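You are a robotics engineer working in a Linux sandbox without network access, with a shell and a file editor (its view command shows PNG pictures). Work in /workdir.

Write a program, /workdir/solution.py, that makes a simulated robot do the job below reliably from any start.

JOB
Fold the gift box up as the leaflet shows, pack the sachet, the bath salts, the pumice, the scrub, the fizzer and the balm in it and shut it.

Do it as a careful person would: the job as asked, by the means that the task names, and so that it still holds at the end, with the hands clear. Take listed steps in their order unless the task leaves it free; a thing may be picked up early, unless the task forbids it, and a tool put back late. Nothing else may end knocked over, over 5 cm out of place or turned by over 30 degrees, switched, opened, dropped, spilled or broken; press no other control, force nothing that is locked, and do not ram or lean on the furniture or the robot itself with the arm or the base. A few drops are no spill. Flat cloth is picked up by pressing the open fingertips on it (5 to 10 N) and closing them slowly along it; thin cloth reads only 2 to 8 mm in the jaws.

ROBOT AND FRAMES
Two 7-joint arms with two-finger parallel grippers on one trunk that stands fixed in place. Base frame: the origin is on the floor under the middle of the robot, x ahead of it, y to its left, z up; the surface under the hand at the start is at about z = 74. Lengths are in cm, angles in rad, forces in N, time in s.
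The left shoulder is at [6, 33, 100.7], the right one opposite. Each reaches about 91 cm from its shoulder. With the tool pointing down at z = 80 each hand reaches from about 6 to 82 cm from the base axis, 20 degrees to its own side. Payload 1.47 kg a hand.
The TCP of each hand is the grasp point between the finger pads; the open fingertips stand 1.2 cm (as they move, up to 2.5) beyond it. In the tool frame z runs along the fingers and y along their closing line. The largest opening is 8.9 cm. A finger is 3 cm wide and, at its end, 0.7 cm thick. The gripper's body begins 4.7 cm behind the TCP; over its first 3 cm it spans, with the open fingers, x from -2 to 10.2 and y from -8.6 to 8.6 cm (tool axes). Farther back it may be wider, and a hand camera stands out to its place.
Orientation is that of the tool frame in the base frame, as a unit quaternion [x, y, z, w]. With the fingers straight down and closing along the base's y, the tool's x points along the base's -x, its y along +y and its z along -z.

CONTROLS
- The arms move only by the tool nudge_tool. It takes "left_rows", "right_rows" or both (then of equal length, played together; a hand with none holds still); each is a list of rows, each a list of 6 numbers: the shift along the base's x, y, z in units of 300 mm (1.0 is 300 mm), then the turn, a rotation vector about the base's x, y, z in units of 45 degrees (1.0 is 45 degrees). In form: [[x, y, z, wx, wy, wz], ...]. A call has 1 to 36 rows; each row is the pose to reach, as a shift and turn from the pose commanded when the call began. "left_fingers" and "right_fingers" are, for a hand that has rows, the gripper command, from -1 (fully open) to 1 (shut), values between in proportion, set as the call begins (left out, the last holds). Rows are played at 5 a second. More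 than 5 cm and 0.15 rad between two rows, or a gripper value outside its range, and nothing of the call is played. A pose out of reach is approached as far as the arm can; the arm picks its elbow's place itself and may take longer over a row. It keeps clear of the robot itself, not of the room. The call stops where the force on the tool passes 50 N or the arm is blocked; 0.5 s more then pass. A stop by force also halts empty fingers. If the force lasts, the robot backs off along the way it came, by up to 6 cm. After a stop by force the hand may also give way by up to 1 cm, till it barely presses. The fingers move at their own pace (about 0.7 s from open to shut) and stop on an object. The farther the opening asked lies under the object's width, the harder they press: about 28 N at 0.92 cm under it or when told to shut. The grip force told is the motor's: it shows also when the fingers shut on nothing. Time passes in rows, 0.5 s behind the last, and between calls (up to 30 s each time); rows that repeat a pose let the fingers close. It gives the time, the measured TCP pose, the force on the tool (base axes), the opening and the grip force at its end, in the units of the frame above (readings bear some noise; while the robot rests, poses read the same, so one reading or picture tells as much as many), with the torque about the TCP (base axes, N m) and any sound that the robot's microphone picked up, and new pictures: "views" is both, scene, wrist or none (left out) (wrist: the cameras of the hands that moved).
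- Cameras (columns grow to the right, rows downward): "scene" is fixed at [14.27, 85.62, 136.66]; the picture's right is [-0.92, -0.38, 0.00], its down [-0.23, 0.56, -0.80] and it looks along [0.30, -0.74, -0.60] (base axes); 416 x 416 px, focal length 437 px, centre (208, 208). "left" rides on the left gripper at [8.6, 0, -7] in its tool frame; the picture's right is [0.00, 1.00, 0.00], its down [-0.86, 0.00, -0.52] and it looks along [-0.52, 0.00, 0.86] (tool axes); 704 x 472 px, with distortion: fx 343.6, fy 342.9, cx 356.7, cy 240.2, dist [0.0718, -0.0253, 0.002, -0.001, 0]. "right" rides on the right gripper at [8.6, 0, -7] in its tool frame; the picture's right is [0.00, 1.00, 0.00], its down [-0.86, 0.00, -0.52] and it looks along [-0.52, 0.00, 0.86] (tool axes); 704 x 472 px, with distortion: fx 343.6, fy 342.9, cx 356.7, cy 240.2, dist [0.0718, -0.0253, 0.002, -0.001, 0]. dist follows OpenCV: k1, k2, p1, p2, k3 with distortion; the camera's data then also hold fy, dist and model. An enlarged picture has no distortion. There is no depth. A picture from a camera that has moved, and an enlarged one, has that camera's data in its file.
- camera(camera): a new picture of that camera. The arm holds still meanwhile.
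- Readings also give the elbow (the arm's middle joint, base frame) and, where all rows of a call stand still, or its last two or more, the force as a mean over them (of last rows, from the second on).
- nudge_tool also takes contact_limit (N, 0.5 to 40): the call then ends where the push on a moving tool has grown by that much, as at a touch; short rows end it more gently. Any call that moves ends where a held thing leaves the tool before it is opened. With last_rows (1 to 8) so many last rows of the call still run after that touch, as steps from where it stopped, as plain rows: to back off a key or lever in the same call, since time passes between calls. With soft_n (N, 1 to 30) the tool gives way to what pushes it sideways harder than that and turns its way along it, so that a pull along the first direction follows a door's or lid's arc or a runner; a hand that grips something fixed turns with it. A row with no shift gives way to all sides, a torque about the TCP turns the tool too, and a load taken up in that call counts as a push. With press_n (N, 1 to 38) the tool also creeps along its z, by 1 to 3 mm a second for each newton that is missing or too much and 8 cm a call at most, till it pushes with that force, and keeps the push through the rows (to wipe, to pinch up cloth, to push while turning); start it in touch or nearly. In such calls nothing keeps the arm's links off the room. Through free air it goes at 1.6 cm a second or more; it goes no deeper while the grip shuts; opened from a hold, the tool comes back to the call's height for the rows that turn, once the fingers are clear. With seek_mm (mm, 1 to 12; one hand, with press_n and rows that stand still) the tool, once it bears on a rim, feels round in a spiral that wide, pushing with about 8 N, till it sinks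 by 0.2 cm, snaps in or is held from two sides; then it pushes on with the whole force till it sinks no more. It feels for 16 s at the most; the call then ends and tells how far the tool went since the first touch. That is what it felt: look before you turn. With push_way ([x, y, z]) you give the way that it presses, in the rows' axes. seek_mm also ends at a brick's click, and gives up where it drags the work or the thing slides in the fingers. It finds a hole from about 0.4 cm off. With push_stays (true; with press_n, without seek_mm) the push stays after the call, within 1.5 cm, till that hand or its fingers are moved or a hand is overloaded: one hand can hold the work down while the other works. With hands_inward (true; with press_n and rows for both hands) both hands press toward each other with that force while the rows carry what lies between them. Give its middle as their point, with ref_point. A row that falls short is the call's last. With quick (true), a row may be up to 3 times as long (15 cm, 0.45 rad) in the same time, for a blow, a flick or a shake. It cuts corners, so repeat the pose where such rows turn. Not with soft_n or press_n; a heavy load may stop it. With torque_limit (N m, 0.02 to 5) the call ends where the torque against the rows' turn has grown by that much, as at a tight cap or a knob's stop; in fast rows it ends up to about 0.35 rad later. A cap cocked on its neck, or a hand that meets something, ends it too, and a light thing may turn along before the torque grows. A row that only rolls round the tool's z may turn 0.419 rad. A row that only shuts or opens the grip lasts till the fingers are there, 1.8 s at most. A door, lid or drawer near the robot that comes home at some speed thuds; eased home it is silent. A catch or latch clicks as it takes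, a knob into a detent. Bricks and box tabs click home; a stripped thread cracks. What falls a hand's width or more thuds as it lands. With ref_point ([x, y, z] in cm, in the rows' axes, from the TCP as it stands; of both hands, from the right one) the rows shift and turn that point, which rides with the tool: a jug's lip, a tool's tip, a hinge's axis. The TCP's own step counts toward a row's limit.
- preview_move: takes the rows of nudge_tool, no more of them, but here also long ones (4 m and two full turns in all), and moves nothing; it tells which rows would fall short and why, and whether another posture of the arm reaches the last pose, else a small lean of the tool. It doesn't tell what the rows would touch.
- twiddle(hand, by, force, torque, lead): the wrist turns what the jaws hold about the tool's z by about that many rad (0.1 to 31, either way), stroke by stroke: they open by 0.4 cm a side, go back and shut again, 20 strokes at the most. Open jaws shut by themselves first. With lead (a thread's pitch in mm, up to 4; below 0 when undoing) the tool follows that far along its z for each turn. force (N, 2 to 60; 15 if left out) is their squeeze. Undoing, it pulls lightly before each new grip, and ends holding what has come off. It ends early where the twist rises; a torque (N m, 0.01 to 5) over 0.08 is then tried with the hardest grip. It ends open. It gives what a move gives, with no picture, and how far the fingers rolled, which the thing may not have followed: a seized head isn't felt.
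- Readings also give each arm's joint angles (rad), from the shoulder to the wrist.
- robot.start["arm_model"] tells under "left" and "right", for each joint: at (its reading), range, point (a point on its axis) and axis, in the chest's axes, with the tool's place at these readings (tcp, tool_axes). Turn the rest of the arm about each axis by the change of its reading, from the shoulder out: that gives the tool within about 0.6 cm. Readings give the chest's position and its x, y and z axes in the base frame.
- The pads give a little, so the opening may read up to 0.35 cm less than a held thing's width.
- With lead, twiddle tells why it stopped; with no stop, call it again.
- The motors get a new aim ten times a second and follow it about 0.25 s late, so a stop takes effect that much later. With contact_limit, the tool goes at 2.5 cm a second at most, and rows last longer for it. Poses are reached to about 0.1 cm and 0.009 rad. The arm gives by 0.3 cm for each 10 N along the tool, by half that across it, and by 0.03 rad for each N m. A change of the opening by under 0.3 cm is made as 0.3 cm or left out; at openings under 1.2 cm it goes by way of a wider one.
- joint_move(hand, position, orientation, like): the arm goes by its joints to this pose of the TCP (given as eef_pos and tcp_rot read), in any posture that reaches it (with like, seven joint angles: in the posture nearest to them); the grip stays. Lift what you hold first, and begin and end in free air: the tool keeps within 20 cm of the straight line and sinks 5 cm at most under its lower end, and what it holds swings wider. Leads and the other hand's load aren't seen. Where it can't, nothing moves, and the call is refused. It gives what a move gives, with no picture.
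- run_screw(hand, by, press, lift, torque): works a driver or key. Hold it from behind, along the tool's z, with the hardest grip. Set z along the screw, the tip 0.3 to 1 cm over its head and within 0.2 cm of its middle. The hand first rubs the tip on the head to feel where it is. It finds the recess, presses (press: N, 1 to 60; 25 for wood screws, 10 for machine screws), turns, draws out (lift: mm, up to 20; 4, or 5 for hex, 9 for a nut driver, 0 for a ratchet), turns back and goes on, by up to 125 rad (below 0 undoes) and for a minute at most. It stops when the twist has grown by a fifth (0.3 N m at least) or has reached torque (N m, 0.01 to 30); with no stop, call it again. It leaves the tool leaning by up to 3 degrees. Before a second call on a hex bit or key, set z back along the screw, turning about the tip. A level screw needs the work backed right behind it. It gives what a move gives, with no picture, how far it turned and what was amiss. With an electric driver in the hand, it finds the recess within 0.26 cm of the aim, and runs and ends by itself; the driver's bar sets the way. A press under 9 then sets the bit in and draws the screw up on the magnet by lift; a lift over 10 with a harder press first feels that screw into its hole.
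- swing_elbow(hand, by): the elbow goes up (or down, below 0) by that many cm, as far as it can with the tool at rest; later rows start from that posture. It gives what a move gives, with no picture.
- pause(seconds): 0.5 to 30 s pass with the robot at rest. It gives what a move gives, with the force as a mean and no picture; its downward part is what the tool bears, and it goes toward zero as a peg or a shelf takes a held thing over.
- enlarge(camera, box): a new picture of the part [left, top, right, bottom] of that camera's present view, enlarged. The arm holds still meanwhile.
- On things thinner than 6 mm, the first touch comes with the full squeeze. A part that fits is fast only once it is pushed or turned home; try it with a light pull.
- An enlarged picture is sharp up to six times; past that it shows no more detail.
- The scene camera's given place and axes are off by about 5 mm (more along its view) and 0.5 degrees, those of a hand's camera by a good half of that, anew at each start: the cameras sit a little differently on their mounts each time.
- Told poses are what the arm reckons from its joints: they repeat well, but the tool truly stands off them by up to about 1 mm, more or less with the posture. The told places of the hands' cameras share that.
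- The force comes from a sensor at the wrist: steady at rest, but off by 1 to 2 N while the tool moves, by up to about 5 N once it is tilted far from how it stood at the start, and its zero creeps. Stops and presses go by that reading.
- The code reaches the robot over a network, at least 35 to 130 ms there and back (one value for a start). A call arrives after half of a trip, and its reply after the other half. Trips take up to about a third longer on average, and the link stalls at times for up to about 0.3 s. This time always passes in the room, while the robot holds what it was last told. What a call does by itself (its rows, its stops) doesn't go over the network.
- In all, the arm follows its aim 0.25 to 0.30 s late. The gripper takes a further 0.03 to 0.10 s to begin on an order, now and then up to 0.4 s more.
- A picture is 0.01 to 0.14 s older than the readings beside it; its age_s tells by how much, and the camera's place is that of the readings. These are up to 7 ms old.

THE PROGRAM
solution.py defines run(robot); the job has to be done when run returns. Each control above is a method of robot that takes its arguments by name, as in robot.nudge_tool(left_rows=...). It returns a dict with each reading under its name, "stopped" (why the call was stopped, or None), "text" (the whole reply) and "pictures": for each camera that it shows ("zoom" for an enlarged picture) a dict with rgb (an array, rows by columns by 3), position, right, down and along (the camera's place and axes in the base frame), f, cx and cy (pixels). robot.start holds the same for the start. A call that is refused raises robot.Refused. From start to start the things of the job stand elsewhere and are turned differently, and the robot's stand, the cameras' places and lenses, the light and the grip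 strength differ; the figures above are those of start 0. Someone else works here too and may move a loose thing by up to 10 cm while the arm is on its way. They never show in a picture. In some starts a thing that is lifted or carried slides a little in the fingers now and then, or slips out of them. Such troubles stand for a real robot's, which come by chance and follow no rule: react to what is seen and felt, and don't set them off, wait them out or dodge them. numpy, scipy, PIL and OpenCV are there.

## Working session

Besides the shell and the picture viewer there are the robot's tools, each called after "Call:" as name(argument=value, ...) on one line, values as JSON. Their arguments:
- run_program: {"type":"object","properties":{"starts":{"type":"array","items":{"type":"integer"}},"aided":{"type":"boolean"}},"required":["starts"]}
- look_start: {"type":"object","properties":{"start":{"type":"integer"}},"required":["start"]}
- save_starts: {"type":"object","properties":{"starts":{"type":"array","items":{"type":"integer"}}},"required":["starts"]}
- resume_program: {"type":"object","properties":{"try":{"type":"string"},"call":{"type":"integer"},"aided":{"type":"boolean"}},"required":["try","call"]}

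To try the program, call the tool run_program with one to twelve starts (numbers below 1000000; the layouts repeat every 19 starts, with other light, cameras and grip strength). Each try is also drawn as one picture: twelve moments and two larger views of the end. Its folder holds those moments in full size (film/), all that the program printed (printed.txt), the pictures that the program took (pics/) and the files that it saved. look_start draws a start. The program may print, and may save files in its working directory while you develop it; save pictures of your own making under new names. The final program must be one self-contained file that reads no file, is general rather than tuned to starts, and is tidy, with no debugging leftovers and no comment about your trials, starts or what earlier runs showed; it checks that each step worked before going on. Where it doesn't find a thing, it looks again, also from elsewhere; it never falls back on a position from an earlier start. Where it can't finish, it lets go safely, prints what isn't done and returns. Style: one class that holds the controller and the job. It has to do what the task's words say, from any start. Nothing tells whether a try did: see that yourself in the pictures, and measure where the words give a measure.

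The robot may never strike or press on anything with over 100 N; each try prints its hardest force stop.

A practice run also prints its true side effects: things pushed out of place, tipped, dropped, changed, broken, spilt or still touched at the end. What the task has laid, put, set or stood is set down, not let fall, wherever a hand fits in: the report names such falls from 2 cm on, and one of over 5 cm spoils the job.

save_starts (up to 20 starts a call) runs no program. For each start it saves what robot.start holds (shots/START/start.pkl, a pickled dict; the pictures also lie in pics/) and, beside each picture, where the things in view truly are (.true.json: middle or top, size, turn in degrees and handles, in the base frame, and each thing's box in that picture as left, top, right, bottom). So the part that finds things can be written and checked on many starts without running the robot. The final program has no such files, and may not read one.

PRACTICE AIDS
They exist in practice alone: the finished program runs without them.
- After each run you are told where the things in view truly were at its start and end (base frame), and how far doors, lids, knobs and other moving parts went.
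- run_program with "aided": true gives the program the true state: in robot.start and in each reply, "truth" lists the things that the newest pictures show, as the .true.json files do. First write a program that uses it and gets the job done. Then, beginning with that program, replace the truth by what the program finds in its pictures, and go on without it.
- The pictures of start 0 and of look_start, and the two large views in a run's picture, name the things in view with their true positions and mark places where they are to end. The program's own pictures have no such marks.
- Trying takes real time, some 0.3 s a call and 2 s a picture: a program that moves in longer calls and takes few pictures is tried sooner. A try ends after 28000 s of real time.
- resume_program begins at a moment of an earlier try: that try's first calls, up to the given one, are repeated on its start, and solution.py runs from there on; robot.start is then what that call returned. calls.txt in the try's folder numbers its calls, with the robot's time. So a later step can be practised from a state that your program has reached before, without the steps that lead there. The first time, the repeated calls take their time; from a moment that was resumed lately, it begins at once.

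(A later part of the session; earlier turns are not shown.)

```bash
cd /workdir && cat src/e_pack.py src/f_job.py src/dev.py
```

```text
    # Packing

    def blobs(self, picture, name, centre, span):
        """Patches of an item's tint and outline within `span` of a place, the most distinct first."""
        item, cell = ITEMS[name], 0.15
        steps = np.arange(-span, span, cell)
        x, y = np.meshgrid(centre[0] + steps, centre[1] + steps)
        rays = self.project(picture, self.box, np.dstack([x, y, np.full_like(x, TABLE + 2)]))
        rgb = np.nan_to_num(self.sample(picture, picture['rgb'], rays)) + 8
        tints = np.log(rgb[..., ::2] / rgb[..., 1:2])
        distance = cv2.medianBlur(np.float32(np.linalg.norm(tints - item.tint, axis=2) + (rgb.max(2) < 45)), 5)
        disc, groups = cv2.getStructuringElement(cv2.MORPH_ELLIPSE, (7, 7)), []
        for limit in np.geomspace(0.04, 0.8, 36):
            mask = cv2.morphologyEx(np.uint8(distance < limit), cv2.MORPH_OPEN, disc)
            for outline in cv2.findContours(mask, cv2.RETR_LIST, cv2.CHAIN_APPROX_SIMPLE)[0]:
                middle, sides, heading = cv2.minAreaRect(outline)
                excess = cell * vec(max(sides), min(sides)) - (item.length, item.width)
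                area = -cv2.contourArea(outline, oriented=True)
                if excess.min() < -0.9 or excess.max() > 1.4 or area < 0.68 * sides[0] * sides[1]:
                    continue
                inside = cv2.fillPoly(np.zeros_like(mask), [outline], 1) > 0
                tint = np.median(tints[inside], axis=0)
                if min(ITEMS.values(), key=lambda other: math.dist(other.tint, tint)).tint != item.tint:
                    continue
                blob = Blob(vec(*centre[:2]) - span + cell * vec(*middle), heading + 90 * (sides[0] < sides[1]),
                            np.median(rgb[inside, 1]))
                group = next((group for group in groups if math.dist(group[0].place, blob.place) < 1.5), None)
                if group:
                    group.append(blob)
                else:
                    groups.append([blob])
        return [group[len(group) // 2] for group in sorted(groups, key=len, reverse=True) if len(group) > 1]

    def packed(self, name):
        """Whether an item lies in the box, clear of where the wings and the flap come down."""
        if name not in self.items:
            return False
        x, y, _ = np.transpose([self.local(vec(*point, TABLE)) for point in self.outline(name)])
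        return abs(x).max() < 7.9 and -6.5 < y.min() and y.max() < 8.5

    def outline(self, name):
        (length, width, _, _), blob = ITEMS[name], self.items[name]
        ring = vec(*((cos(a), sin(a)) for a in range(0, 360, 15)))
        shape = ring if length == width else ring / abs(ring).max(1, keepdims=True)
        return blob.place + shape * (length / 2, width / 2) @ yawed(-blob.heading)[:2, :2]

    def sight(self, picture, name, centre, span):
        """Note where a picture shows an item; of the two grey ones, the pumice is the darker."""
        twins = [other for other in ITEMS if other != name and ITEMS[other].tint == ITEMS[name].tint]
        blobs = self.blobs(picture, name, centre, span)[:1 + len(twins)]
        if len(blobs) > 1 and not any(map(self.packed, [name] + twins)):
            blobs.sort(key=lambda blob: blob.brightness, reverse=name == 'scrub')
            self.items[twins[0]] = blobs[1]
        blobs = [blob for blob in blobs
                 if all(math.dist(blob.place, self.items[twin].place) > 2.5 for twin in twins if twin in self.items)]
        if blobs:
            self.items[name] = blobs[0]
        return bool(blobs)

    def find_items(self, names, first=0):
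        """Look over the table and into the box, from one place after another, till these items have been seen."""
        missing, x, y = list(names), self.box['x'], self.box['y']
        for name in names:
            self.items.pop(name, None)
        views = [(x + 4, -14, 42), (x - 2, y - 4, 30), (x + 14, -16, 36), (x - 8, -18, 34), (x, -2, 30)]
        for view in views[first:] + views[:first]:
            rot = tool(15, np.clip(view[0] - 25, 10, 33), 195)
            self.travel('right', (vec(*view) + (0, 0, TABLE) - rot @ LENS, rot), 20, OPEN)
            picture = self.shoot('right')
            missing = [name for name in missing if not self.sight(picture, name, view, 30)]
            if not missing:
                return

    def spy(self, name):
        """Look for an item from where the hand hovers over it, and from beside there in case of glare."""
        start, rot = self.aim['right']
        for offset in ((0, 0, 0), (-6, 0, 2), (0, 6, 2)):
            self.move('right', [(start + offset, rot)])
            if self.sight(self.shoot('right'), name, self.items[name].place, 14):
                return True
        return False

    def room(self, name, place, azimuth, half):
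        """How far a rectangle with these half sides, laid at a place, keeps from the card and the other items."""
        card = self.rims(self.frames(self.box), self.rim_panel > 0)[:, :2]
        points = np.vstack([card] + [self.outline(other) for other in self.items if other != name])
        return (abs((points - place) @ yawed(azimuth)[:2, :2]) - half).max(1).min()

    def free_slot(self, name, crosswise):
        """The place nearest to an item's slot that leaves room for it and for the fingers."""
        length, width, _, slot = ITEMS[name]
        fingers = (length / 2 + 1.6, 1.6) if crosswise else (1.6, width / 2 + 1.6)

        def cost(point):
            place = self.at((*point, 0), tool(0))[0][:2]
            room = min(self.room(name, place, self.box['yaw'], half) for half in (fingers, (length / 2, width / 2)))
            return math.dist(point, slot) - 30 * min(room, 0.3)

        across, along = (middle + 0.4 * np.arange(-28, 29) for middle in slot)
        return min(((x, y) for x in across[abs(across) + length / 2 < 7.4] for y in along[abs(along) < 3.7]), key=cost)

    def plan_grip(self, name):
        """The grip's azimuth and lean, and whether it spans the item's length, for both taking and setting down."""
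        (length, width, _, slot), (place, heading, _) = ITEMS[name], self.items[name]
        x, y = place - SHOULDER['right']
        radial = math.degrees(math.atan2(y, x))
        target = self.at((*slot, 0), tool(0))[0][:2]
        grips = [(radial + extra, False) for extra in range(-40, 81, 10)]
        if length > width:
            grips = [(radial + wrap(heading + extra - radial), extra % 180 > 0) for extra in (0, 90, 180, 270)]

        def cost(plan):
            azimuth, crosswise, lean = plan
            wrists = [math.dist(point - 27 * sin(lean) * vec(cos(way), sin(way)), SHOULDER['right'])
                      for point, way in ((place, azimuth), (target, self.box['yaw'] + 90 * crosswise))]
            strain = sum(abs(wrist - np.clip(wrist, 25, 69.5)) for wrist in wrists)
            twist = abs(azimuth - np.clip(azimuth, max(radial - 60, -20), radial + 90))
            room = self.room(name, place, azimuth, (1.6, (length if crosswise else width) / 2 + 2.5))
            return (strain + twist / 5 - 3 * min(room, 0.5) + 0.5 * crosswise
                    + abs(lean) / 30 + abs(azimuth - radial - 10) / 200)

        return min(((*grip, lean) for grip in grips for lean in range(-12, 31, 3)), key=cost)

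    def take(self, name):
        """Hover over an item, follow it if it has moved, and grip it; gives the grip's plan."""
        for _ in range(4):
            if name not in self.items:
                self.find_items([name])
                if name not in self.items:
                    raise RuntimeError('it is not in sight')
            (azimuth, crosswise, lean), before = self.plan_grip(name), self.items[name]
            span = ITEMS[name].length if crosswise else ITEMS[name].width
            rot = tool(azimuth, lean, azimuth + 180)
            self.travel('right', (vec(*before.place, TABLE + 12) - 2 * rot[:, 2], rot), 14, span + 2.4)
            if not self.spy(name):
                del self.items[name]
                continue
            place, heading, _ = self.items[name]
            if ITEMS[name].length > ITEMS[name].width:
                azimuth += wrap(heading - before.heading, 180)
            if math.dist(place, before.place) < 1.2:
                break
        else:
            raise RuntimeError('it does not keep its place')
        rot = tool(azimuth, lean, azimuth + 180)
        low = vec(*place, TABLE + 1 + 1.6 * abs(sin(lean))) - rot @ tips(span)
        self.move('right', [(low + (0, 0, height), rot) for height in (8, 3)], step=2, hold=0)
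        if self.move('right', [(low, rot)], contact_limit=6, hold=2) and self.gap('right', (low, rot)) > 0.6:
            raise RuntimeError('a finger has landed on something')
        for squeeze in (0.4, 0.8, 1.2):
            self.jaws('right', span - squeeze)
            if self.reading['right_gripper_force'] > 8:
                self.load = name
                return crosswise, lean
        raise RuntimeError('the jaws have missed it')

    def set_down(self):
        """Lower what the right hand holds till it touches, and let go of it."""
        place, rot = self.aim['right']
        lowest = (place + rot @ tips(self.reading['right_opening']))[2] - 1.6 * abs(rot[2, 0])
        self.shift('right', vec(0, 0, TABLE + 0.45 - lowest), contact_limit=4)
        self.load = None
        self.jaws('right', self.reading['right_opening'] + 0.9)
        self.shift('right', -8 * rot[:, 2], step=1.5)

    def pack(self, name):
        """Carry an item, as low as it can go, to a free place in the box."""
        crosswise, lean = self.take(name)
        rot = tool(90 * crosswise, lean, 90 * crosswise + 180)
        offset = tips(self.reading['right_opening']) + (0, 0, 1.6 * abs(sin(lean)))
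        del self.items[name]
        height = 4.3 if self.where('right')[1] < -12 else 7
        self.shift('right', vec(0, 0, height - 1), step=1.5)
        self.glide('right', self.at((0, -14, height), rot, offset), step=2)
        for _ in range(3):
            self.move('right', [self.at((0, -14, 7), rot, offset)], step=1.5)
            before = self.at((0, -14, 7), rot, offset)
            if not self.look('right') and not self.look('left'):
                self.busy.add('right')
                self.inspect()
                self.busy.discard('right')
            if math.dist(before[0], self.at((0, -14, 7), rot, offset)[0]) < 2:
                break
        x, y = self.free_slot(name, crosswise)
        self.move('right', [self.at(point, rot, offset) for point in ((x, y, 7), (x, y, 3.3))], step=1.5)
        if self.reading['right_gripper_force'] < 2:
            raise RuntimeError('it has slipped out of the fingers')
        self.set_down()
        self.items[name] = Blob(self.at((x, y, 0), tool(0))[0][:2], self.box['yaw'], 0)
        self.shift('right', vec(0, 0, 4))
        self.spy(name)

    # Shutting

    def sweep_lid(self):
        """Push the lid up and over with the left fingers, and keep it pressed forward near its crease."""
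        rot, edge = tool(90, 22, 90), tips() - (1.6, 0, 0)
        self.approach('right', (0, -13, 9), self.across_front(55), tips(), 0)
        self.move('right', [self.outer_pad(y, 3.5, 55, 0) for y in (-11, -8.75)], step=1.5)
        self.busy.add('right')
        self.travel('left', self.at((0, 28, 3), rot, edge), self.clearance('left') + 3, 0)
        self.move('left', [self.at(point, rot, edge) for point in ((0, 19, 3.5), (0, 15, 6.3))], step=1.2, hold=0)
        self.move('left', [self.at((0, 5.8, 6.3), rot, edge)], step=0.5)
        self.busy.add('left')
        self.press('left', 9, hold=4)
        self.press('left', 16, push_stays=True)

    def shut_lid(self):
        """Bring the lid down under one finger while the other curls the flap in behind the front wall."""
        def pose(lid, inset, lean, above=0):
            rot, (spin, shift) = self.across_front(lean + lid - 90), self.panel('lid', back_wall=90, lid=lid)
            return self.at(spin @ (0, 28.3 - inset, -above) + shift, rot, fingertip(rot, (0, 1, 0), 3.4))

        self.outcomes = [dict(zip(('back wall', 'lid', 'flap'), angles)) for angles in (
            (89, 91, 85), (88, 82, 85), (85, 85, 55), (70, 70, 55), (55, 50, 55), (40, 35, 55), (25, 20, 55))]
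        self.sweep_lid()
        rot = self.across_front(55)
        self.move('right', [self.at((0, -16, 7), rot), self.at((0, -16, 14), rot), pose(62, 0, 42, 2)], 3.4)
        self.move('right', [pose(70, 0.5, 42), pose(70, 3.3, 42), pose(78, 3.3, 42)], step=0.4)
        self.move('right', [pose(78, 3.1, lean) for lean in (35, 28, 21, 14)] + [
            pose(lid, 2.8, lean) for lid, lean in ((81, 10), (84, 10), (87, 5), (89, 0), (90, 0))], step=0.4, hold=2)
        self.press('right', 12, hold=6)
        for hand in SHOULDER:
            self.lift_off(hand)
        self.inspect(self.outcomes)

    def is_shut(self):
        return self.box['back wall'] + self.box['lid'] > 175 and self.box['flap'] > 72

    # The job

    def let_go(self):
        """Set down what is held, draw the hands back along their fingers and lift them clear."""
        for hand in sorted(SHOULDER, key=lambda hand: hand in self.busy):
            with contextlib.suppress(RuntimeError, self.robot.Refused):
                self.sync(hand)
                opening, grip = self.reading[hand + '_opening'], self.reading[hand + '_gripper_force']
                if hand == 'right' and self.load and grip > 2:
                    self.set_down()
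                elif opening > 0.1 and grip > 8:
                    self.jaws(hand, min(opening + 1.5, OPEN))
                self.shift(hand, -4 * self.aim[hand][1][:, 2])
                self.lift_off(hand, 5)
        self.load = None
        self.busy.clear()

    def ensure(self, what, done, action, *arguments, tries=3):
        """Repeat a step until it shows to have worked."""
        self.outcomes = []
        for _ in range(tries):
            if done():
                return
            try:
                action(*arguments)
            except (RuntimeError, self.robot.Refused) as trouble:
                print(f'{what}: {trouble}')
                self.let_go()
                self.inspect([{}] + self.outcomes)
        if not done():
            raise RuntimeError(f'{what} has failed')

    def bent(self, name, angle):
        return lambda: self.box[name] > angle

    def prepare(self):
        self.survey()
        self.ensure('calibrating the hand cameras', lambda: ('left', 0) in self.box, self.calibrate)

    def fold_sides(self):
        for k, room in ((NEAR, 16), (FAR, 10)):
            goal, wall = self.spot(room, 18, 22, 35), SIDE[k] + ' wall'
            if k == NEAR or self.box['x'] > 52:
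                self.ensure('laying the blank square', lambda: not self.misplaced(goal), self.lay_blank, goal, tries=5)
            self.ensure('the ' + wall, self.bent(wall, 70), self.fold_wall, k)

    def fold_ears(self):
        for end, k in (('back', FAR), ('back', NEAR), ('front', NEAR), ('front', FAR)):
            ear = f'{SIDE[k]} {end} ear'
            self.ensure('the ' + ear, self.bent(ear, 68), self.fold_ear, k, end)
        for k in (FAR, NEAR):
            self.seat_ear(k)

    def fold_front(self):
        self.ensure('the front wall', lambda: self.clicks >= 2 and self.box['front wall'] > 80, self.lock_front)
        self.lift_off('left')
        self.park('left')

    def fold_back(self):
        self.ensure('lifting the flap', lambda: self.box['flap'] > 13 or self.lid_is_up(), self.lift_flap)
        self.ensure('the back wall', self.bent('back wall', 28), self.raise_back)

    def fold_lid(self):
        x, _ = self.spot(*FOOTPRINT)
        for k, yaw in ((FAR, np.clip(1.5 * (x - 36), 0, 32)), (NEAR, np.clip(x - 54, -12, 0))):
            wing = SIDE[k] + ' wing'
            self.bring_round(yaw)
            self.ensure('the ' + wing, self.bent(wing, 66), self.twist_wing, k)
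            self.ensure('the ' + wing, self.bent(wing, 91), self.crease_wing, k)
        self.bring_round(0)
        self.ensure('the flap', self.bent('flap', 42), self.twist_flap)
        self.release_front()

    def bring_round(self, yaw):
        goal = self.spot(*FOOTPRINT)
        self.ensure('moving the box within reach', lambda: not self.misplaced(goal, yaw), self.slide_box, goal, yaw)

    def pack_all(self):
        self.find_items(ITEMS)
        for _ in range(3):
            for name in ITEMS:
                self.ensure('packing the ' + name, lambda: self.packed(name), self.pack, name, tries=5)
            laid = dict(self.items)
            self.find_items(ITEMS, first=1)
            self.items = {**laid, **self.items}
            if all(map(self.packed, ITEMS)):
                return
        raise RuntimeError('not everything stays in the box')

    def shut(self):
        self.ensure('shutting the lid', self.is_shut, self.shut_lid)

    def stages(self):
        return [('finding the blank', self.prepare), ('the side walls', self.fold_sides), ('the ears', self.fold_ears),
                ('the front wall', self.fold_front), ('the back wall', self.fold_back),
                ('the wings and the flap', self.fold_lid), ('packing', self.pack_all), ('shutting the lid', self.shut)]

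    def work(self):
        stages = self.stages()
        for index, (_, stage) in enumerate(stages):
            try:
                stage()
            except (RuntimeError, self.robot.Refused) as trouble:
                self.let_go()
                print(f'Stopped, since {trouble}. Not done:', ', '.join(what for what, _ in stages[index:]))
                return
        print('The box is folded, packed and shut.')


import pickle, time, traceback, base64, zlib, os
np.set_printoptions(precision=2, suppress=True, linewidth=200)
NAMES = {n: 'gift box ' + n.replace('near wall', 'left side').replace('far wall', 'right side').replace('near', 'left').replace('far', 'right').replace('wing', 'lid wing').replace('flap', 'lid flap') for n in PANELS if n != 'base'}
SHORT = {n: ''.join(w[0] for w in n.split()) + {'flap': 'l', 'near wing': 'g', 'far wing': 'g', 'front wall': 'r'}.get(n, '') for n in NAMES}


class Dev(GiftPacker):
    def __init__(self, robot):
        self.truth = {}; self.n = 0; self.logf = open('log.txt', 'w'); self.looks = 0
        for t in robot.start.get('truth') or []: self.truth[t['name']] = t
        super().__init__(robot)

    def log(self, *a):
        print(f'{self.n} t{self.reading["time_s"]:.0f}', *a, file=self.logf, flush=True)

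    def call(self, control, **a):
        r = super().call(control, **a); self.n += 1
        for t in r.get('truth') or []: self.truth[t['name']] = t
        if r.get('stopped'): self.log('STOP', r['stopped'][:110])
        if r.get('heard'): self.log('HEARD', r['heard'])
        if control != 'camera':
            for h in SHOULDER:
                if h + '_rows' in a or a.get('hand') == h or (control == 'pause' and abs(self.force(h)).max() > 1.5):
                    self.log('   .', sys._getframe(2).f_code.co_name, h[0], self.where(h), self.force(h).round(1), self.reading[h + '_opening'], f"g{self.reading[h + '_gripper_force']:.0f}", np.round(self.reading[h + '_joint angles'], 1), *([np.round(self.reading['right_elbow'][1])] if h == 'right' else []))
        return r

    trace = 0

    def move(self, hand, poses, opening=None, **k):
        if not self.trace or len(poses) < 4: return super().move(hand, poses, opening, **k)
        for i in range(0, len(poses), self.trace):
            super().move(hand, poses[i:i + self.trace], opening, **{**k, 'hold': 1}); o = 'left' if hand == 'right' else 'right'
            self.log('      other', *self.force(o).round(), self.angles(hand) if getattr(self, 'watch', 0) else '')

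    def fell_short(self, hand):
        self.log('SHORT', hand, round(self.gap(hand), 2), self.reading[hand + '_joint angles'])
        super().fell_short(hand)

    def report(self, tag):
        g = self.truth.get('gift box'); b = self.box
        s = f"{tag} {b['x']:.2f} {b['y']:.2f} {b['yaw']:.1f}"
        if g: s += f" e({b['x'] - g['centre'][0]:.1f} {b['y'] - g['centre'][1]:.1f} {b['yaw'] - g['yaw']:.1f})"
        for n, tn in NAMES.items():
            t = self.truth.get(tn, {}).get('now')
            if abs(b[n]) > 2 or abs(t or 0) > 2:
                s += f" {SHORT[n]}{b[n]:.0f}" + (f"/{t:.0f}" if t is not None and abs(t - b[n]) > 2 else '')
        self.log(s)

    def best_fit(self, pictures, starts, guesses):
        state, share = super().best_fit(pictures, starts, guesses)
        found, shown, pictures, fits = self.seen
        keep, self.box = self.box, state
        self.report(f"look{self.looks} {''.join(p['camera'][0] for p in pictures)} {found}/{shown}"); self.box = keep
        pickle.dump(dict(starts=starts, after=state, guesses=guesses, truth=self.truth, reading={k: v for k, v in self.reading.items() if k != 'pictures'},
                         pictures=[{**{k: v for k, v in p.items() if k not in ('green', 'contrast', 'rgb')}} for p in pictures], n=self.n), open(f'look{self.looks:03d}.pkl', 'wb'))
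        self.looks += 1
        return state, share

    def map_table(self, pictures):
        super().map_table(pictures); self.report('survey')
        cv2.imwrite('free.png', self.free[::-1, ::-1] * 255)

    def sight(self, picture, name, centre, span):
        r = super().sight(picture, name, centre, span); t = self.truth.get(name)
        if r or span < 30: self.log('sight', name, r and self.items[name].place.round(1), *(['e', (self.items[name].place - t['centre'][:2]).round(1), round(wrap(self.items[name].heading - t['yaw'], 180)) * (ITEMS[name].length > 5)] if r and t else []))
        return r

    def plan_grip(self, name):
        r = super().plan_grip(name); self.log('grip', np.round(r)); return r

    def free_slot(self, *a):
        r = super().free_slot(*a); self.log('slot', np.round(r, 1)); return r

    def tuck_elbow(self):
        n = self.n; super().tuck_elbow()
        if self.n > n: self.log('SWING', round(self.swivel), self.reading['right_elbow'])

    def unwind(self, hand, pose):
        self.log('UNWIND', hand); super().unwind(hand, pose)

    def spot(self, *a):
        g = super().spot(*a); self.log('spot', g); return g

    def calibrate(self):
        sup=self.support
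        def support(*a):
            r=sup(*a); self.log('cal', r[0], r[1]); return r
        self.support=support
        try: super().calibrate()
        finally: del self.support
        self.report('calibrated'); self.log(vec(*[self.box[h, i] for h in SHOULDER for i in range(6)]))

    def ensure(self, what, *a, **k):
        self.log('==', what); pickle.dump(self.snapshot(), open(f'state{self.n:04d}.pkl', 'wb'))
        return super().ensure(what, *a, **k)

    def say(self, tag, h='right'):
        print(tag, self.where(h), self.force(h).round(1), self.reading[h + '_opening'], self.reading[h + '_gripper_force'], self.reading.get('heard') or '', end=' | ')
        self.call('camera', camera=h)
        print(' '.join(f"{SHORT[n]}{self.truth[NAMES[n]]['now']:.0f}" for n in getattr(self, 'watch', ()) if NAMES[n] in self.truth), np.round(self.truth['gift box']['centre'][:2], 2) if 'gift box' in self.truth else '')

    def angles(self, h):
        self.call('camera', camera=h); g = self.truth['gift box']
        return ' '.join(f"{SHORT[n]}{self.truth[NAMES[n]]['now']:.0f}" for n in self.watch if NAMES[n] in self.truth) + ' ' + str(self.local(vec(*g['centre']))[:2].round(1))

    def snapshot(self):
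        return {k: {n: tuple(b) for n, b in self.items.items()} if k == 'items' else getattr(self, k) for k in ('box', 'busy', 'aim', 'free', 'n', 'truth', 'clicks', 'items') if hasattr(self, k)}


import sys
def run(robot):
    job = Dev(robot)
    if RESUME: job.__dict__.update(pickle.loads(zlib.decompress(base64.b64decode(RESUME))))
    job.items = {n: Blob(*b) for n, b in job.items.items()}
    try:
        if exp: exp(job)
        for _, stage in job.stages()[FIRST:LAST]:
            stage()
        print('done', job.n, job.reading['time_s'])
    except Exception:
        tb = traceback.extract_tb(sys.exc_info()[2]); m = ' > '.join(f.name for f in tb) + ' ' + repr(sys.exc_info()[1])[:200]; print(m); job.log(m)
```

```bash
cd /workdir && cat src/c_see.py; cat multi.py; cat x.py; cat an.sh fl.sh ll.sh lg.sh; cat ed.py
```

```text
    # The card as the cameras see it

    def frames(self, state):
        """For each panel, the rotation and shift that take it from the flat blank to the base frame."""
        frames = {}
        for name, (parent, point, (u, v), _) in PANELS.items():
            if parent is None:
                frames[name] = yawed(state['yaw']), vec(state['x'], state['y'], TABLE)
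            else:
                (rot, shift), fold = frames[parent], turn((v, -u, 0), state[name])
                pivot = vec(*point, CARD / 2)
                frames[name] = rot @ fold, shift + rot @ (pivot - fold @ pivot)
        return frames

    @staticmethod
    def eye(picture, state):
        """Place and axes of a picture's camera, corrected for how it sits on its mount."""
        axes = np.column_stack([picture['right'], picture['down'], picture['along']])
        error = vec(*(state.get((picture['camera'], i), 0) for i in range(6)))
        return picture['position'] + axes @ error[:3], axes @ turn(error[3:], 1)

    def project(self, picture, state, points):
        """Base-frame points as directions (x / z, y / z) from the camera."""
        place, axes = self.eye(picture, state)
        seen = (points - place) @ axes
        return seen[..., :2] / np.maximum(seen[..., 2:], 1e-3)

    @staticmethod
    def sample(picture, image, rays):
        """The image's values in a two-dimensional array of directions; nan outside the picture."""
        x, y = np.moveaxis(np.clip(rays, -1.4, 1.4), -1, 0)
        k1, k2, p1, p2, k3 = picture.get('dist', np.zeros(5))
        r = x * x + y * y
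        gain = 1 + r * (k1 + r * (k2 + r * k3))
        u = picture['cx'] + picture['f'] * (x * gain + 2 * p1 * x * y + p2 * (r + 2 * x * x))
        v = picture['cy'] + picture.get('fy', picture['f']) * (y * gain + p1 * (r + 2 * y * y) + 2 * p2 * x * y)
        return cv2.remap(image, np.float32(u - 0.5), np.float32(v - 0.5), cv2.INTER_LINEAR,
                         borderValue=(math.nan,) * 3)

    def prepared(self, picture, camera):
        """The picture with measures of greenness added, and the hand's own fingers blanked out."""
        rgb = cv2.GaussianBlur(np.float32(picture['rgb']), (0, 0), 0.8)
        picture = {key: np.asarray(value) for key, value in picture.items() if value is not None}
        picture['camera'] = camera
        if camera in SHOULDER:
            (place, rot), opening = self.pose_of(camera), self.reading[camera + '_opening']
            half, end = opening / 2, tips(opening)[2] + 0.2
            for side in (-1, 1):
                corners = vec(*((x, side * y, z) for x in (-1.8, 1.8) for y, z in (
                    (half - 0.3, end), (half + 1.1, end), (half + 2.2, -1.5), (half - 0.6, -4.5), (half + 4.5, -4.5))))
                pixels = self.project(picture, {}, place + corners @ rot.T) * picture['f'] + (picture['cx'], picture['cy'])
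                cv2.fillConvexPoly(rgb, cv2.convexHull(np.int32(pixels)), (math.nan,) * 3)
        red, green, blue = cv2.split(rgb)
        return {**picture, 'rgb': rgb, 'contrast': green - red,
                'green': np.minimum(green - red, 2 * (green - blue) + 4) / (green + red + 12)}

    def first_hit(self, picture, state, frames, rays):
        """Depth of the card along each direction, and whether a green face is met there, not a cut edge."""
        place, axes = self.eye(picture, state)
        ways = np.column_stack([rays, np.ones(len(rays))]) @ axes.T
        depth, face = np.full(len(rays), np.inf), np.zeros(len(rays), bool)
        for name, (rot, shift) in frames.items():
            normals, limits = self.bounds[name]
            rate = ways @ (rot @ normals.T)
            room = limits - normals @ (rot.T @ (place - shift))
            crossing = room / np.where(abs(rate) < 1e-9, 1e-9, rate)
            entry = np.where(rate < 0, crossing, -np.inf)
            first = entry.max(1)
            hit = (first < np.where(rate < 0, np.inf, crossing).min(1)) & (first > 0) & (first < depth)
            depth[hit], face[hit] = first[hit], ~self.cut[name][entry.argmax(1)[hit]]
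        return depth, face

    def rims(self, frames, picked=slice(None), ahead=0.0):
        """Base-frame points on the panels' outlines."""
        index = self.rim_panel[picked]
        rots, shifts = (np.array(part)[index] for part in zip(*frames.values()))
        return np.einsum('nij,nj->ni', rots, self.rim[picked] + ahead * self.rim_way[picked]) + shifts

    def match(self, picture, state, radius):
        """Find the borders of green that the model predicts, each within `radius` pixels along its normal.

        Gives the outline points in view, their normals, where the borders were seen, and which were found.
        """
        frames, pixel = self.frames(state), 1 / picture['f']
        place, axes = self.eye(picture, state)
        points = self.rims(frames)
        rays = self.project(picture, state, points)
        normals = (self.project(picture, state, self.rims(frames, ahead=0.1)) - rays)[:, ::-1] * (1, -1)
        normals /= np.linalg.norm(normals, axis=1, keepdims=True) + 1e-12
        picked = np.flatnonzero(np.isfinite(self.sample(picture, picture['green'], rays[None])[0]))
        points, rays, normals = points[picked], rays[picked], normals[picked]
        depth = (points - place) @ axes[:, 2]
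        (_, ahead), (_, behind), (front, just_ahead), (rear, just_behind) = (
            self.first_hit(picture, state, frames, rays + normals * pixel * step) for step in (2, -2, 0.2, -0.2))
        shown = (ahead != behind) & (ahead == just_ahead) & (behind == just_behind)
        shown &= abs(np.minimum(front, rear) - depth) < 0.4
        picked, rays, normals = picked[shown], rays[shown], (normals * np.where(ahead, 1, -1)[:, None])[shown]
        if not len(picked):
            return picked, normals, rays, np.zeros(0, bool)
        steps = np.arange(-radius - 2, radius + 2.1, 0.5)
        grid = rays[:, None] + normals[:, None] * steps[:, None] * pixel
        green, contrast = (self.sample(picture, picture[key], grid) for key in ('green', 'contrast'))
        inner, outer = green[:, 8:], green[:, :-8]
        slope = np.nan_to_num(contrast[:, 5:-3] - contrast[:, 3:-5]).clip(0)
        slope *= (inner > 0.1) & (outer < 0.45 * inner)
        best = (slope * np.exp(-(steps[4:-4] / radius) ** 2)).argmax(1)
        weight = slope ** 3 * (abs(np.arange(slope.shape[1]) - best[:, None]) <= 3)
        offset = weight @ steps[4:-4] / (weight.sum(1) + 1e-9)
        return picked, normals, rays + normals * offset[:, None] * pixel, slope.max(1) > 2.5

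    def fit(self, pictures, state, spreads, radii=(12, 8, 5, 3, 3)):
        """Refine the state's entries named in `spreads` (how far each may be off) against the pictures."""
        state, keys = dict(state), list(spreads)
        spread, guess = vec(*spreads.values()), vec(*(state.setdefault(key, 0.0) for key in keys))
        for radius in radii:
            found = [[part[hit] for part in parts]
                     for *parts, hit in (self.match(picture, state, radius) for picture in pictures)]

            def misses(values):
                trial = {**state, **dict(zip(keys, values))}
                frames = self.frames(trial)
                return np.concatenate([
                    ((self.project(picture, trial, self.rims(frames, picked)) - seen) * normals).sum(1)
                    * picture['f'] for picture, (picked, normals, seen) in zip(pictures, found)])

            values = vec(*(state[key] for key in keys))
            miss = misses(values)
            slopes = np.column_stack([(misses(values + step) - miss) / 0.01 for step in 0.01 * np.eye(len(keys))])
            change = np.zeros(len(keys))
            for scale in (radius, radius / 2, radius / 3, radius / 4):
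                weighted = slopes.T * 0.1 / (1 + ((miss + slopes @ change) / scale) ** 2) ** 2
                change = np.linalg.solve(weighted @ slopes + np.diag(spread ** -2.0),
                                         (guess - values) / spread ** 2 - weighted @ miss)
            state.update(zip(keys, values + change))
        return state

    def support(self, pictures, state, panels=PANELS):
        """How many of these panels' predicted borders the pictures show, and how many they should."""
        chosen = np.isin(self.rim_panel, [list(PANELS).index(name) for name in panels])
        found = np.concatenate([hit[chosen[picked]]
                                for picked, _, _, hit in (self.match(p, state, 2) for p in pictures)])
        return found.sum(), len(found)

    def search(self, pictures, state, span, step, yaws):
        """The place, within `span` of the state's, where the most of the card falls on green."""
        frames = self.frames({**state, 'x': 0, 'y': 0, 'yaw': 0})
        points = self.rims(frames, np.flatnonzero(self.rim[:, 2] > 0)[::4])
        offsets = np.arange(-span, span + 0.01, step)
        places = vec(*((state['x'] + dx, state['y'] + dy, 0) for dx in offsets for dy in offsets))
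        scores = np.zeros((len(yaws), len(places)))
        for picture in pictures:
            votes = cv2.blur(np.nan_to_num(np.sign(picture['green'] - 0.1)), (5, 5))
            for row, yaw in zip(scores, yaws):
                rays = self.project(picture, state, places[:, None] + points @ yawed(yaw).T)
                row += np.nan_to_num(self.sample(picture, votes, rays)).mean(1)
        i, j = np.unravel_index(scores.argmax(), scores.shape)
        return {**state, 'x': places[j, 0], 'y': places[j, 1], 'yaw': yaws[i]}

    def build_model(self):
        """Each panel as a convex solid, and points along the outlines of both its faces."""
        self.bounds, self.cut, rim, ways, owners = {}, {}, [], [], []
        for index, (name, (_, _, _, outline)) in enumerate(PANELS.items()):
            corners = vec(*outline)
            creases = [(vec(*point), vec(*way)) for other, (parent, point, way, _) in PANELS.items()
                       if parent and name in (other, parent)]
            normals, limits, cut = [(0, 0, 1), (0, 0, -1)], [CARD, 0], [False, False]
            for a, b in zip(corners, np.roll(corners, -1, 0)):
                length = np.linalg.norm(b - a)
                way = (b - a) / length
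                normal = vec(way[1], -way[0])
                normal *= np.sign(normal @ (a - corners.mean(0)))
                crease = any(max(abs((a - point) @ out), abs((b - point) @ out)) < 0.1 for point, out in creases)
                normals.append((*normal, 0))
                limits.append(normal @ a + 0.1 * crease)
                cut.append(not crease)
                for along in np.arange(0.4, length - 0.3, 0.7):
                    rim += [(*(a + way * along + normal * 0.1 * crease), z) for z in (0, CARD)]
                    ways += [(*way, 0)] * 2
                    owners += [index] * 2
            self.bounds[name], self.cut[name] = (vec(*normals), vec(*limits)), np.array(cut)
        self.rim, self.rim_way, self.rim_panel = vec(*rim), vec(*ways), np.array(owners)

# multi.py first last rundir:n ... : one build that resumes any of these moments
import sys,base64,zlib,glob,os,re
a=sys.argv[1:]; res={}
for x in a[2:]:
    d,n=x.split(':'); t=float(re.search(r'^%s (\S+) s'%n,open(f'runs/{d}/calls.txt').read(),re.M).group(1))
    res[t]=base64.b64encode(zlib.compress(open(f'runs/{d}/state{int(n):04d}.pkl','rb').read())).decode()
dev=open('src/dev.py').read().replace("    if RESUME: job","    RESUME=RESUMES[min(RESUMES,key=lambda t:abs(t-robot.start['time_s']))]\n    if RESUME: job")
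open('solution.py','w').write(''.join(open(f).read() for f in sorted(glob.glob('src/[a-f]_*.py')))+dev+(open(os.environ['X']).read() if 'X' in os.environ else 'exp=None\n')+f'FIRST,LAST={a[0]},{a[1]}\nRESUMES={res!r}\n')
compile(open('solution.py').read(),'s','exec'); print(list(res))
def exp(s):
    s.watch=FRONT+('near wall','far wall'); s.clicks=0; s.steady_with_left(); s.raise_front()
    def go(y,z,lean,o,cmd=None,**k):
        s.move('right',[s.outer_pad(y,z,lean,o)],o if cmd is None else cmd,step=0.7,**k); s.log('   A',lean,s.angles('right'))
    s.log('   A',s.angles('right'))
    s.move('right', [s.outer_pad(-16, 4, 45, 5)], 5, hold=3)
    for p in ((-13, 3.4, 50), (-11, 3.4, 60), (-8.3, 4, 60)): go(*p,5)
    for lean in (50,42,35): go(-8.3,4,lean,4.6)
    for lean in (30,20,10,0): go(-8.4,3.9,lean,4.2)
    for z in (3.1,2.3,1.5): go(-8.6,z,0,4.2)
    go(-8.4,1.5,0,3.2,hold=3); go(-8.4,1.5,0,2.2,0,hold=4)
#!/bin/bash
./ll.sh $1 $2 $3 | sed -E 's/ t[0-9]+ / /' | awk '/ A /{ $1="";$2=""; print p, "|", $0; next} /HEARD|STOP/{print substr($0,1,70); next} {p=$1" "$5" "$6" "$7" "$8" "$9" "$10" "$11" "$12}' | sed -E 's/ +/ /g'
#!/bin/bash
# fl.sh dir "stage" [count]: compact log from a stage on
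d=$(ls -d runs/$1* | head -1); n=$(grep "== $2" $d/log.txt | head -1 | cut -d' ' -f1)
./ll.sh $1 $n | sed -E 's/ t[0-9]+ / /; s/\. (move|\w+) ([lr]) /\2 /; s/ -?[0-9]+\.0$//' | cut -c1-${4:-105} | awk '{k=$2 $3 $4 $5; if(k!=p) print; p=k}' | head -${3:-50}
#!/bin/bash
# ll.sh dir a b : log lines without joint angles
awk -v a=${2:-0} -v b=${3:-9999} '$1>=a && $1<=b' $(ls -d runs/$1* | head -1)/log.txt | sed -E 's/\[ +/[/g; s/ +/ /g; s/ \]/]/g; s/ \[[^]]*\]( -?[0-9]+\.0)?$/\1/' | cut -c1-150
#!/bin/bash
# lg.sh run [all] : show a run's log without (or with) the move lines
for d in $(ls -d runs/$(printf %03d $1)_*); do echo "## $d"; if [ -z "$2" ]; then grep -v '    \.' $d/log.txt; else awk -v a=$2 -v b=${3:-9999} '$1>=a && $1<=b' $d/log.txt; fi | sed -E 's/\[ +/[/g; s/ +/ /g' | cut -c1-190; done
import re,glob
def sub(old,new,count=1):
    hits=[f for f in sorted(glob.glob('src/*.py')) if old in open(f).read()]
    assert len(hits)==1,(old[:60],hits)
    s=open(hits[0]).read(); assert count==0 or s.count(old)==count,(old[:60],s.count(old))
    open(hits[0],'w').write(s.replace(old,new))
def method(text):
    "replace methods of the same name (not in dev.py)"
    for block in re.split(r'\n(?=    def |    @static)',text.strip('\n')):
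        name=re.search(r'def (\w+)\(',block).group(1)
        for f in sorted(glob.glob('src/[a-f]_*.py')):
            s=open(f).read(); m=re.search(r'^    def '+name+r'\(.*?(?=^\n    [^ ]|\Z)',s,re.S|re.M)
            if m:
                open(f,'w').write(s[:m.start()]+block.rstrip('\n')+'\n'+s[m.end():]); last=name; break
        else:
            for f in sorted(glob.glob('src/[a-f]_*.py')):
                s=open(f).read(); m=re.search(r'^    def '+last+r'\(.*?(?=^\n    [^ ]|\Z)',s,re.S|re.M)
                if m: open(f,'w').write(s[:m.end()].rstrip('\n')+'\n\n'+block.rstrip('\n')+'\n'+s[m.end():]); last=name; break
def drop(name):
    for f in sorted(glob.glob('src/[a-f]_*.py')):
        s=open(f).read(); m=re.search(r'^    def '+name+r'\(.*?(?=^\n    [^ ]|\Z)\n?',s,re.S|re.M)
        if m: open(f,'w').write(s[:m.start()]+s[m.end():]); return
    raise KeyError(name)
```

```bash
cd /workdir && ./lg.sh 67 | awk '/^## /{p=($2 ~ /198/)} p' | cut -c1-150 | head -60; cat runs/067_start198/printed.txt | head
```

```text
## runs/067_start198
0 t0 look0 srl 392/463 67.05 29.67 -4.0 e(1.0 0.5 0.0)
0 t0 UNWIND left
3 t12 UNWIND right
4 t16 UNWIND right
12 t24 look1 rlll 637/647 65.85 28.98 -4.5 e(-0.3 -0.2 -0.5)
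12 t24 survey 65.85 28.98 -4.5 e(-0.3 -0.2 -0.5)
12 t24 == calibrating the hand cameras
43 t60 cal 138 140
43 t60 cal 93 112
43 t60 cal 130 141
43 t60 cal 196 196
43 t60 cal 137 137
43 t60 cal 212 215
43 t60 calibrated 66.14 29.25 -4.2 e(0.0 0.0 -0.2)
43 t60 [-0.3 -0.06 -0.11 0.12 0.08 -0.21 0.07 0.12 -0.27 0. -0.05 0.26]
43 t60 spot [69. 21.]
43 t60 == laying the blank square
47 t66 SWING 36 [20.28, -8.9, 110.7]
49 t67 look2 r 112/136 66.14 29.26 -4.2 e(0.0 0.1 -0.2)
56 t75 look3 l 64/74 66.23 29.32 -4.4 e(0.0 0.0 -0.4)
73 t103 look4 lr 318/326 69.16 21.34 -0.3 e(0.1 0.0 -0.3)
73 t103 == the near wall
78 t110 look5 r 112/113 69.13 21.30 -0.2 e(0.0 -0.0 -0.2)
85 t122 look6 l 50/63 69.61 21.78 -0.0 e(0.0 0.1 -0.0)
93 t137 look7 l 48/53 69.91 21.85 -0.1 e(0.0 0.1 -0.1) nw31
111 t176 look8 lr 344/347 69.30 21.53 -0.6 e(-0.0 0.0 0.4) nw83 nfe-29 nbe-28
111 t176 spot [63. 21.]
111 t176 == laying the blank square
117 t183 look9 r 118/131 69.31 21.52 -0.6 e(0.0 0.0 0.4) nw82 nfe-29 nbe-29
124 t191 look10 l 65/65 69.39 21.59 -0.8 e(-0.0 0.1 0.2) nw82 nfe-29 nbe-29
142 t219 look11 lr 399/422 63.19 20.99 -1.1 e(-0.0 0.1 -0.1) nw83 nfe-29 nbe-29
142 t219 == the far wall
148 t226 look12 r 110/125 63.24 20.98 -1.0 e(0.0 0.1 -0.0) nw83 nfe-29 nbe-29
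155 t237 look13 l 64/69 63.46 21.15 -1.1 e(-0.0 0.0 -0.1) nw83 nfe-29 nbe-29
162 t253 SHORT left 0.9 [0.278, 1.292, -0.325, 0.428, 0.325, 1.494, 1.688]
163 t253 look14 l 50/56 63.41 21.19 -1.0 e(-0.1 -0.0 0.0) nw83 nfe-29 nbe-29 fw30
165 t256 SHORT left 2.06 [0.279, 1.292, -0.325, 0.429, 0.325, 1.492, 1.688]
166 t257 SHORT left 4.74 [0.272, 1.283, -0.283, 0.442, 0.283, 1.48, 1.696]
167 t258 SHORT left 4.26 [0.272, 1.283, -0.283, 0.442, 0.283, 1.48, 1.696]
168 t259 SHORT left 1.99 [0.258, 1.285, -0.269, 0.377, 0.269, 1.531, 1.705]
170 t261 SHORT left 1.02 [0.251, 1.208, -0.209, 0.4, 0.204, 1.571, 1.716]
171 t262 SHORT right 2.13 [-1.855, -1.147, 2.119, 1.51, 1.826, 1.171, -1.831]
183 t277 look15 lr 374/406 63.16 20.04 -0.8 e(0.1 0.0 0.2) nw83 nfe-29 nbe-29 fw30
189 t284 look16 r 96/122 63.24 19.99 -0.7 e(0.1 -0.0 0.3) nw82 nfe-29 nbe-29 fw31
195 t296 SHORT left 4.41 [0.255, 1.23, -0.204, 0.44, 0.164, 1.456, 1.534]
196 t297 SHORT left 5.32 [0.258, 1.215, -0.206, 0.471, 0.164, 1.44, 1.541]
197 t298 SHORT left 2.7 [0.232, 1.203, -0.099, 0.449, 0.063, 1.466, 1.566]
199 t299 SHORT left 2.54 [0.227, 1.134, -0.068, 0.503, 0.037, 1.473, 1.567]
200 t301 SHORT right 2.08 [-1.869, -1.141, 2.114, 1.52, 1.817, 1.203, -1.868]
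212 t315 look17 lr 380/414 63.16 19.26 -0.7 e(0.1 0.1 0.3) nw83 nfe-29 nbe-29 fw30
218 t323 look18 r 97/124 63.19 19.17 -0.6 e(0.1 -0.0 0.4) nw82 nfe-29 nbe-29 fw31
224 t333 SHORT left 4.71 [0.229, 1.236, -0.052, 0.419, 0.023, 1.466, 1.557]
225 t335 SHORT left 5.6 [0.229, 1.255, -0.052, 0.386, 0.021, 1.477, 1.566]
226 t336 SHORT left 3.11 [0.23, 1.222, -0.049, 0.419, 0.019, 1.475, 1.567]
228 t338 SHORT left 2.44 [0.227, 1.218, -0.045, 0.354, 0.012, 1.536, 1.567]
229 t339 SHORT right 2.1 [-1.892, -1.14, 2.114, 1.522, 1.806, 1.237, -1.897]
241 t353 look19 lr 380/412 63.19 18.76 -0.6 e(-0.0 0.1 0.4) nw83 nfe-29 nbe-29 fw30
241 t353 run > fold_sides > ensure > ensure RuntimeError('the far wall has failed')
the far wall: the left hand does not get to its place
the far wall: the left hand does not get to its place
the far wall: the left hand does not get to its place
run > fold_sides > ensure > ensure RuntimeError('the far wall has failed')
```

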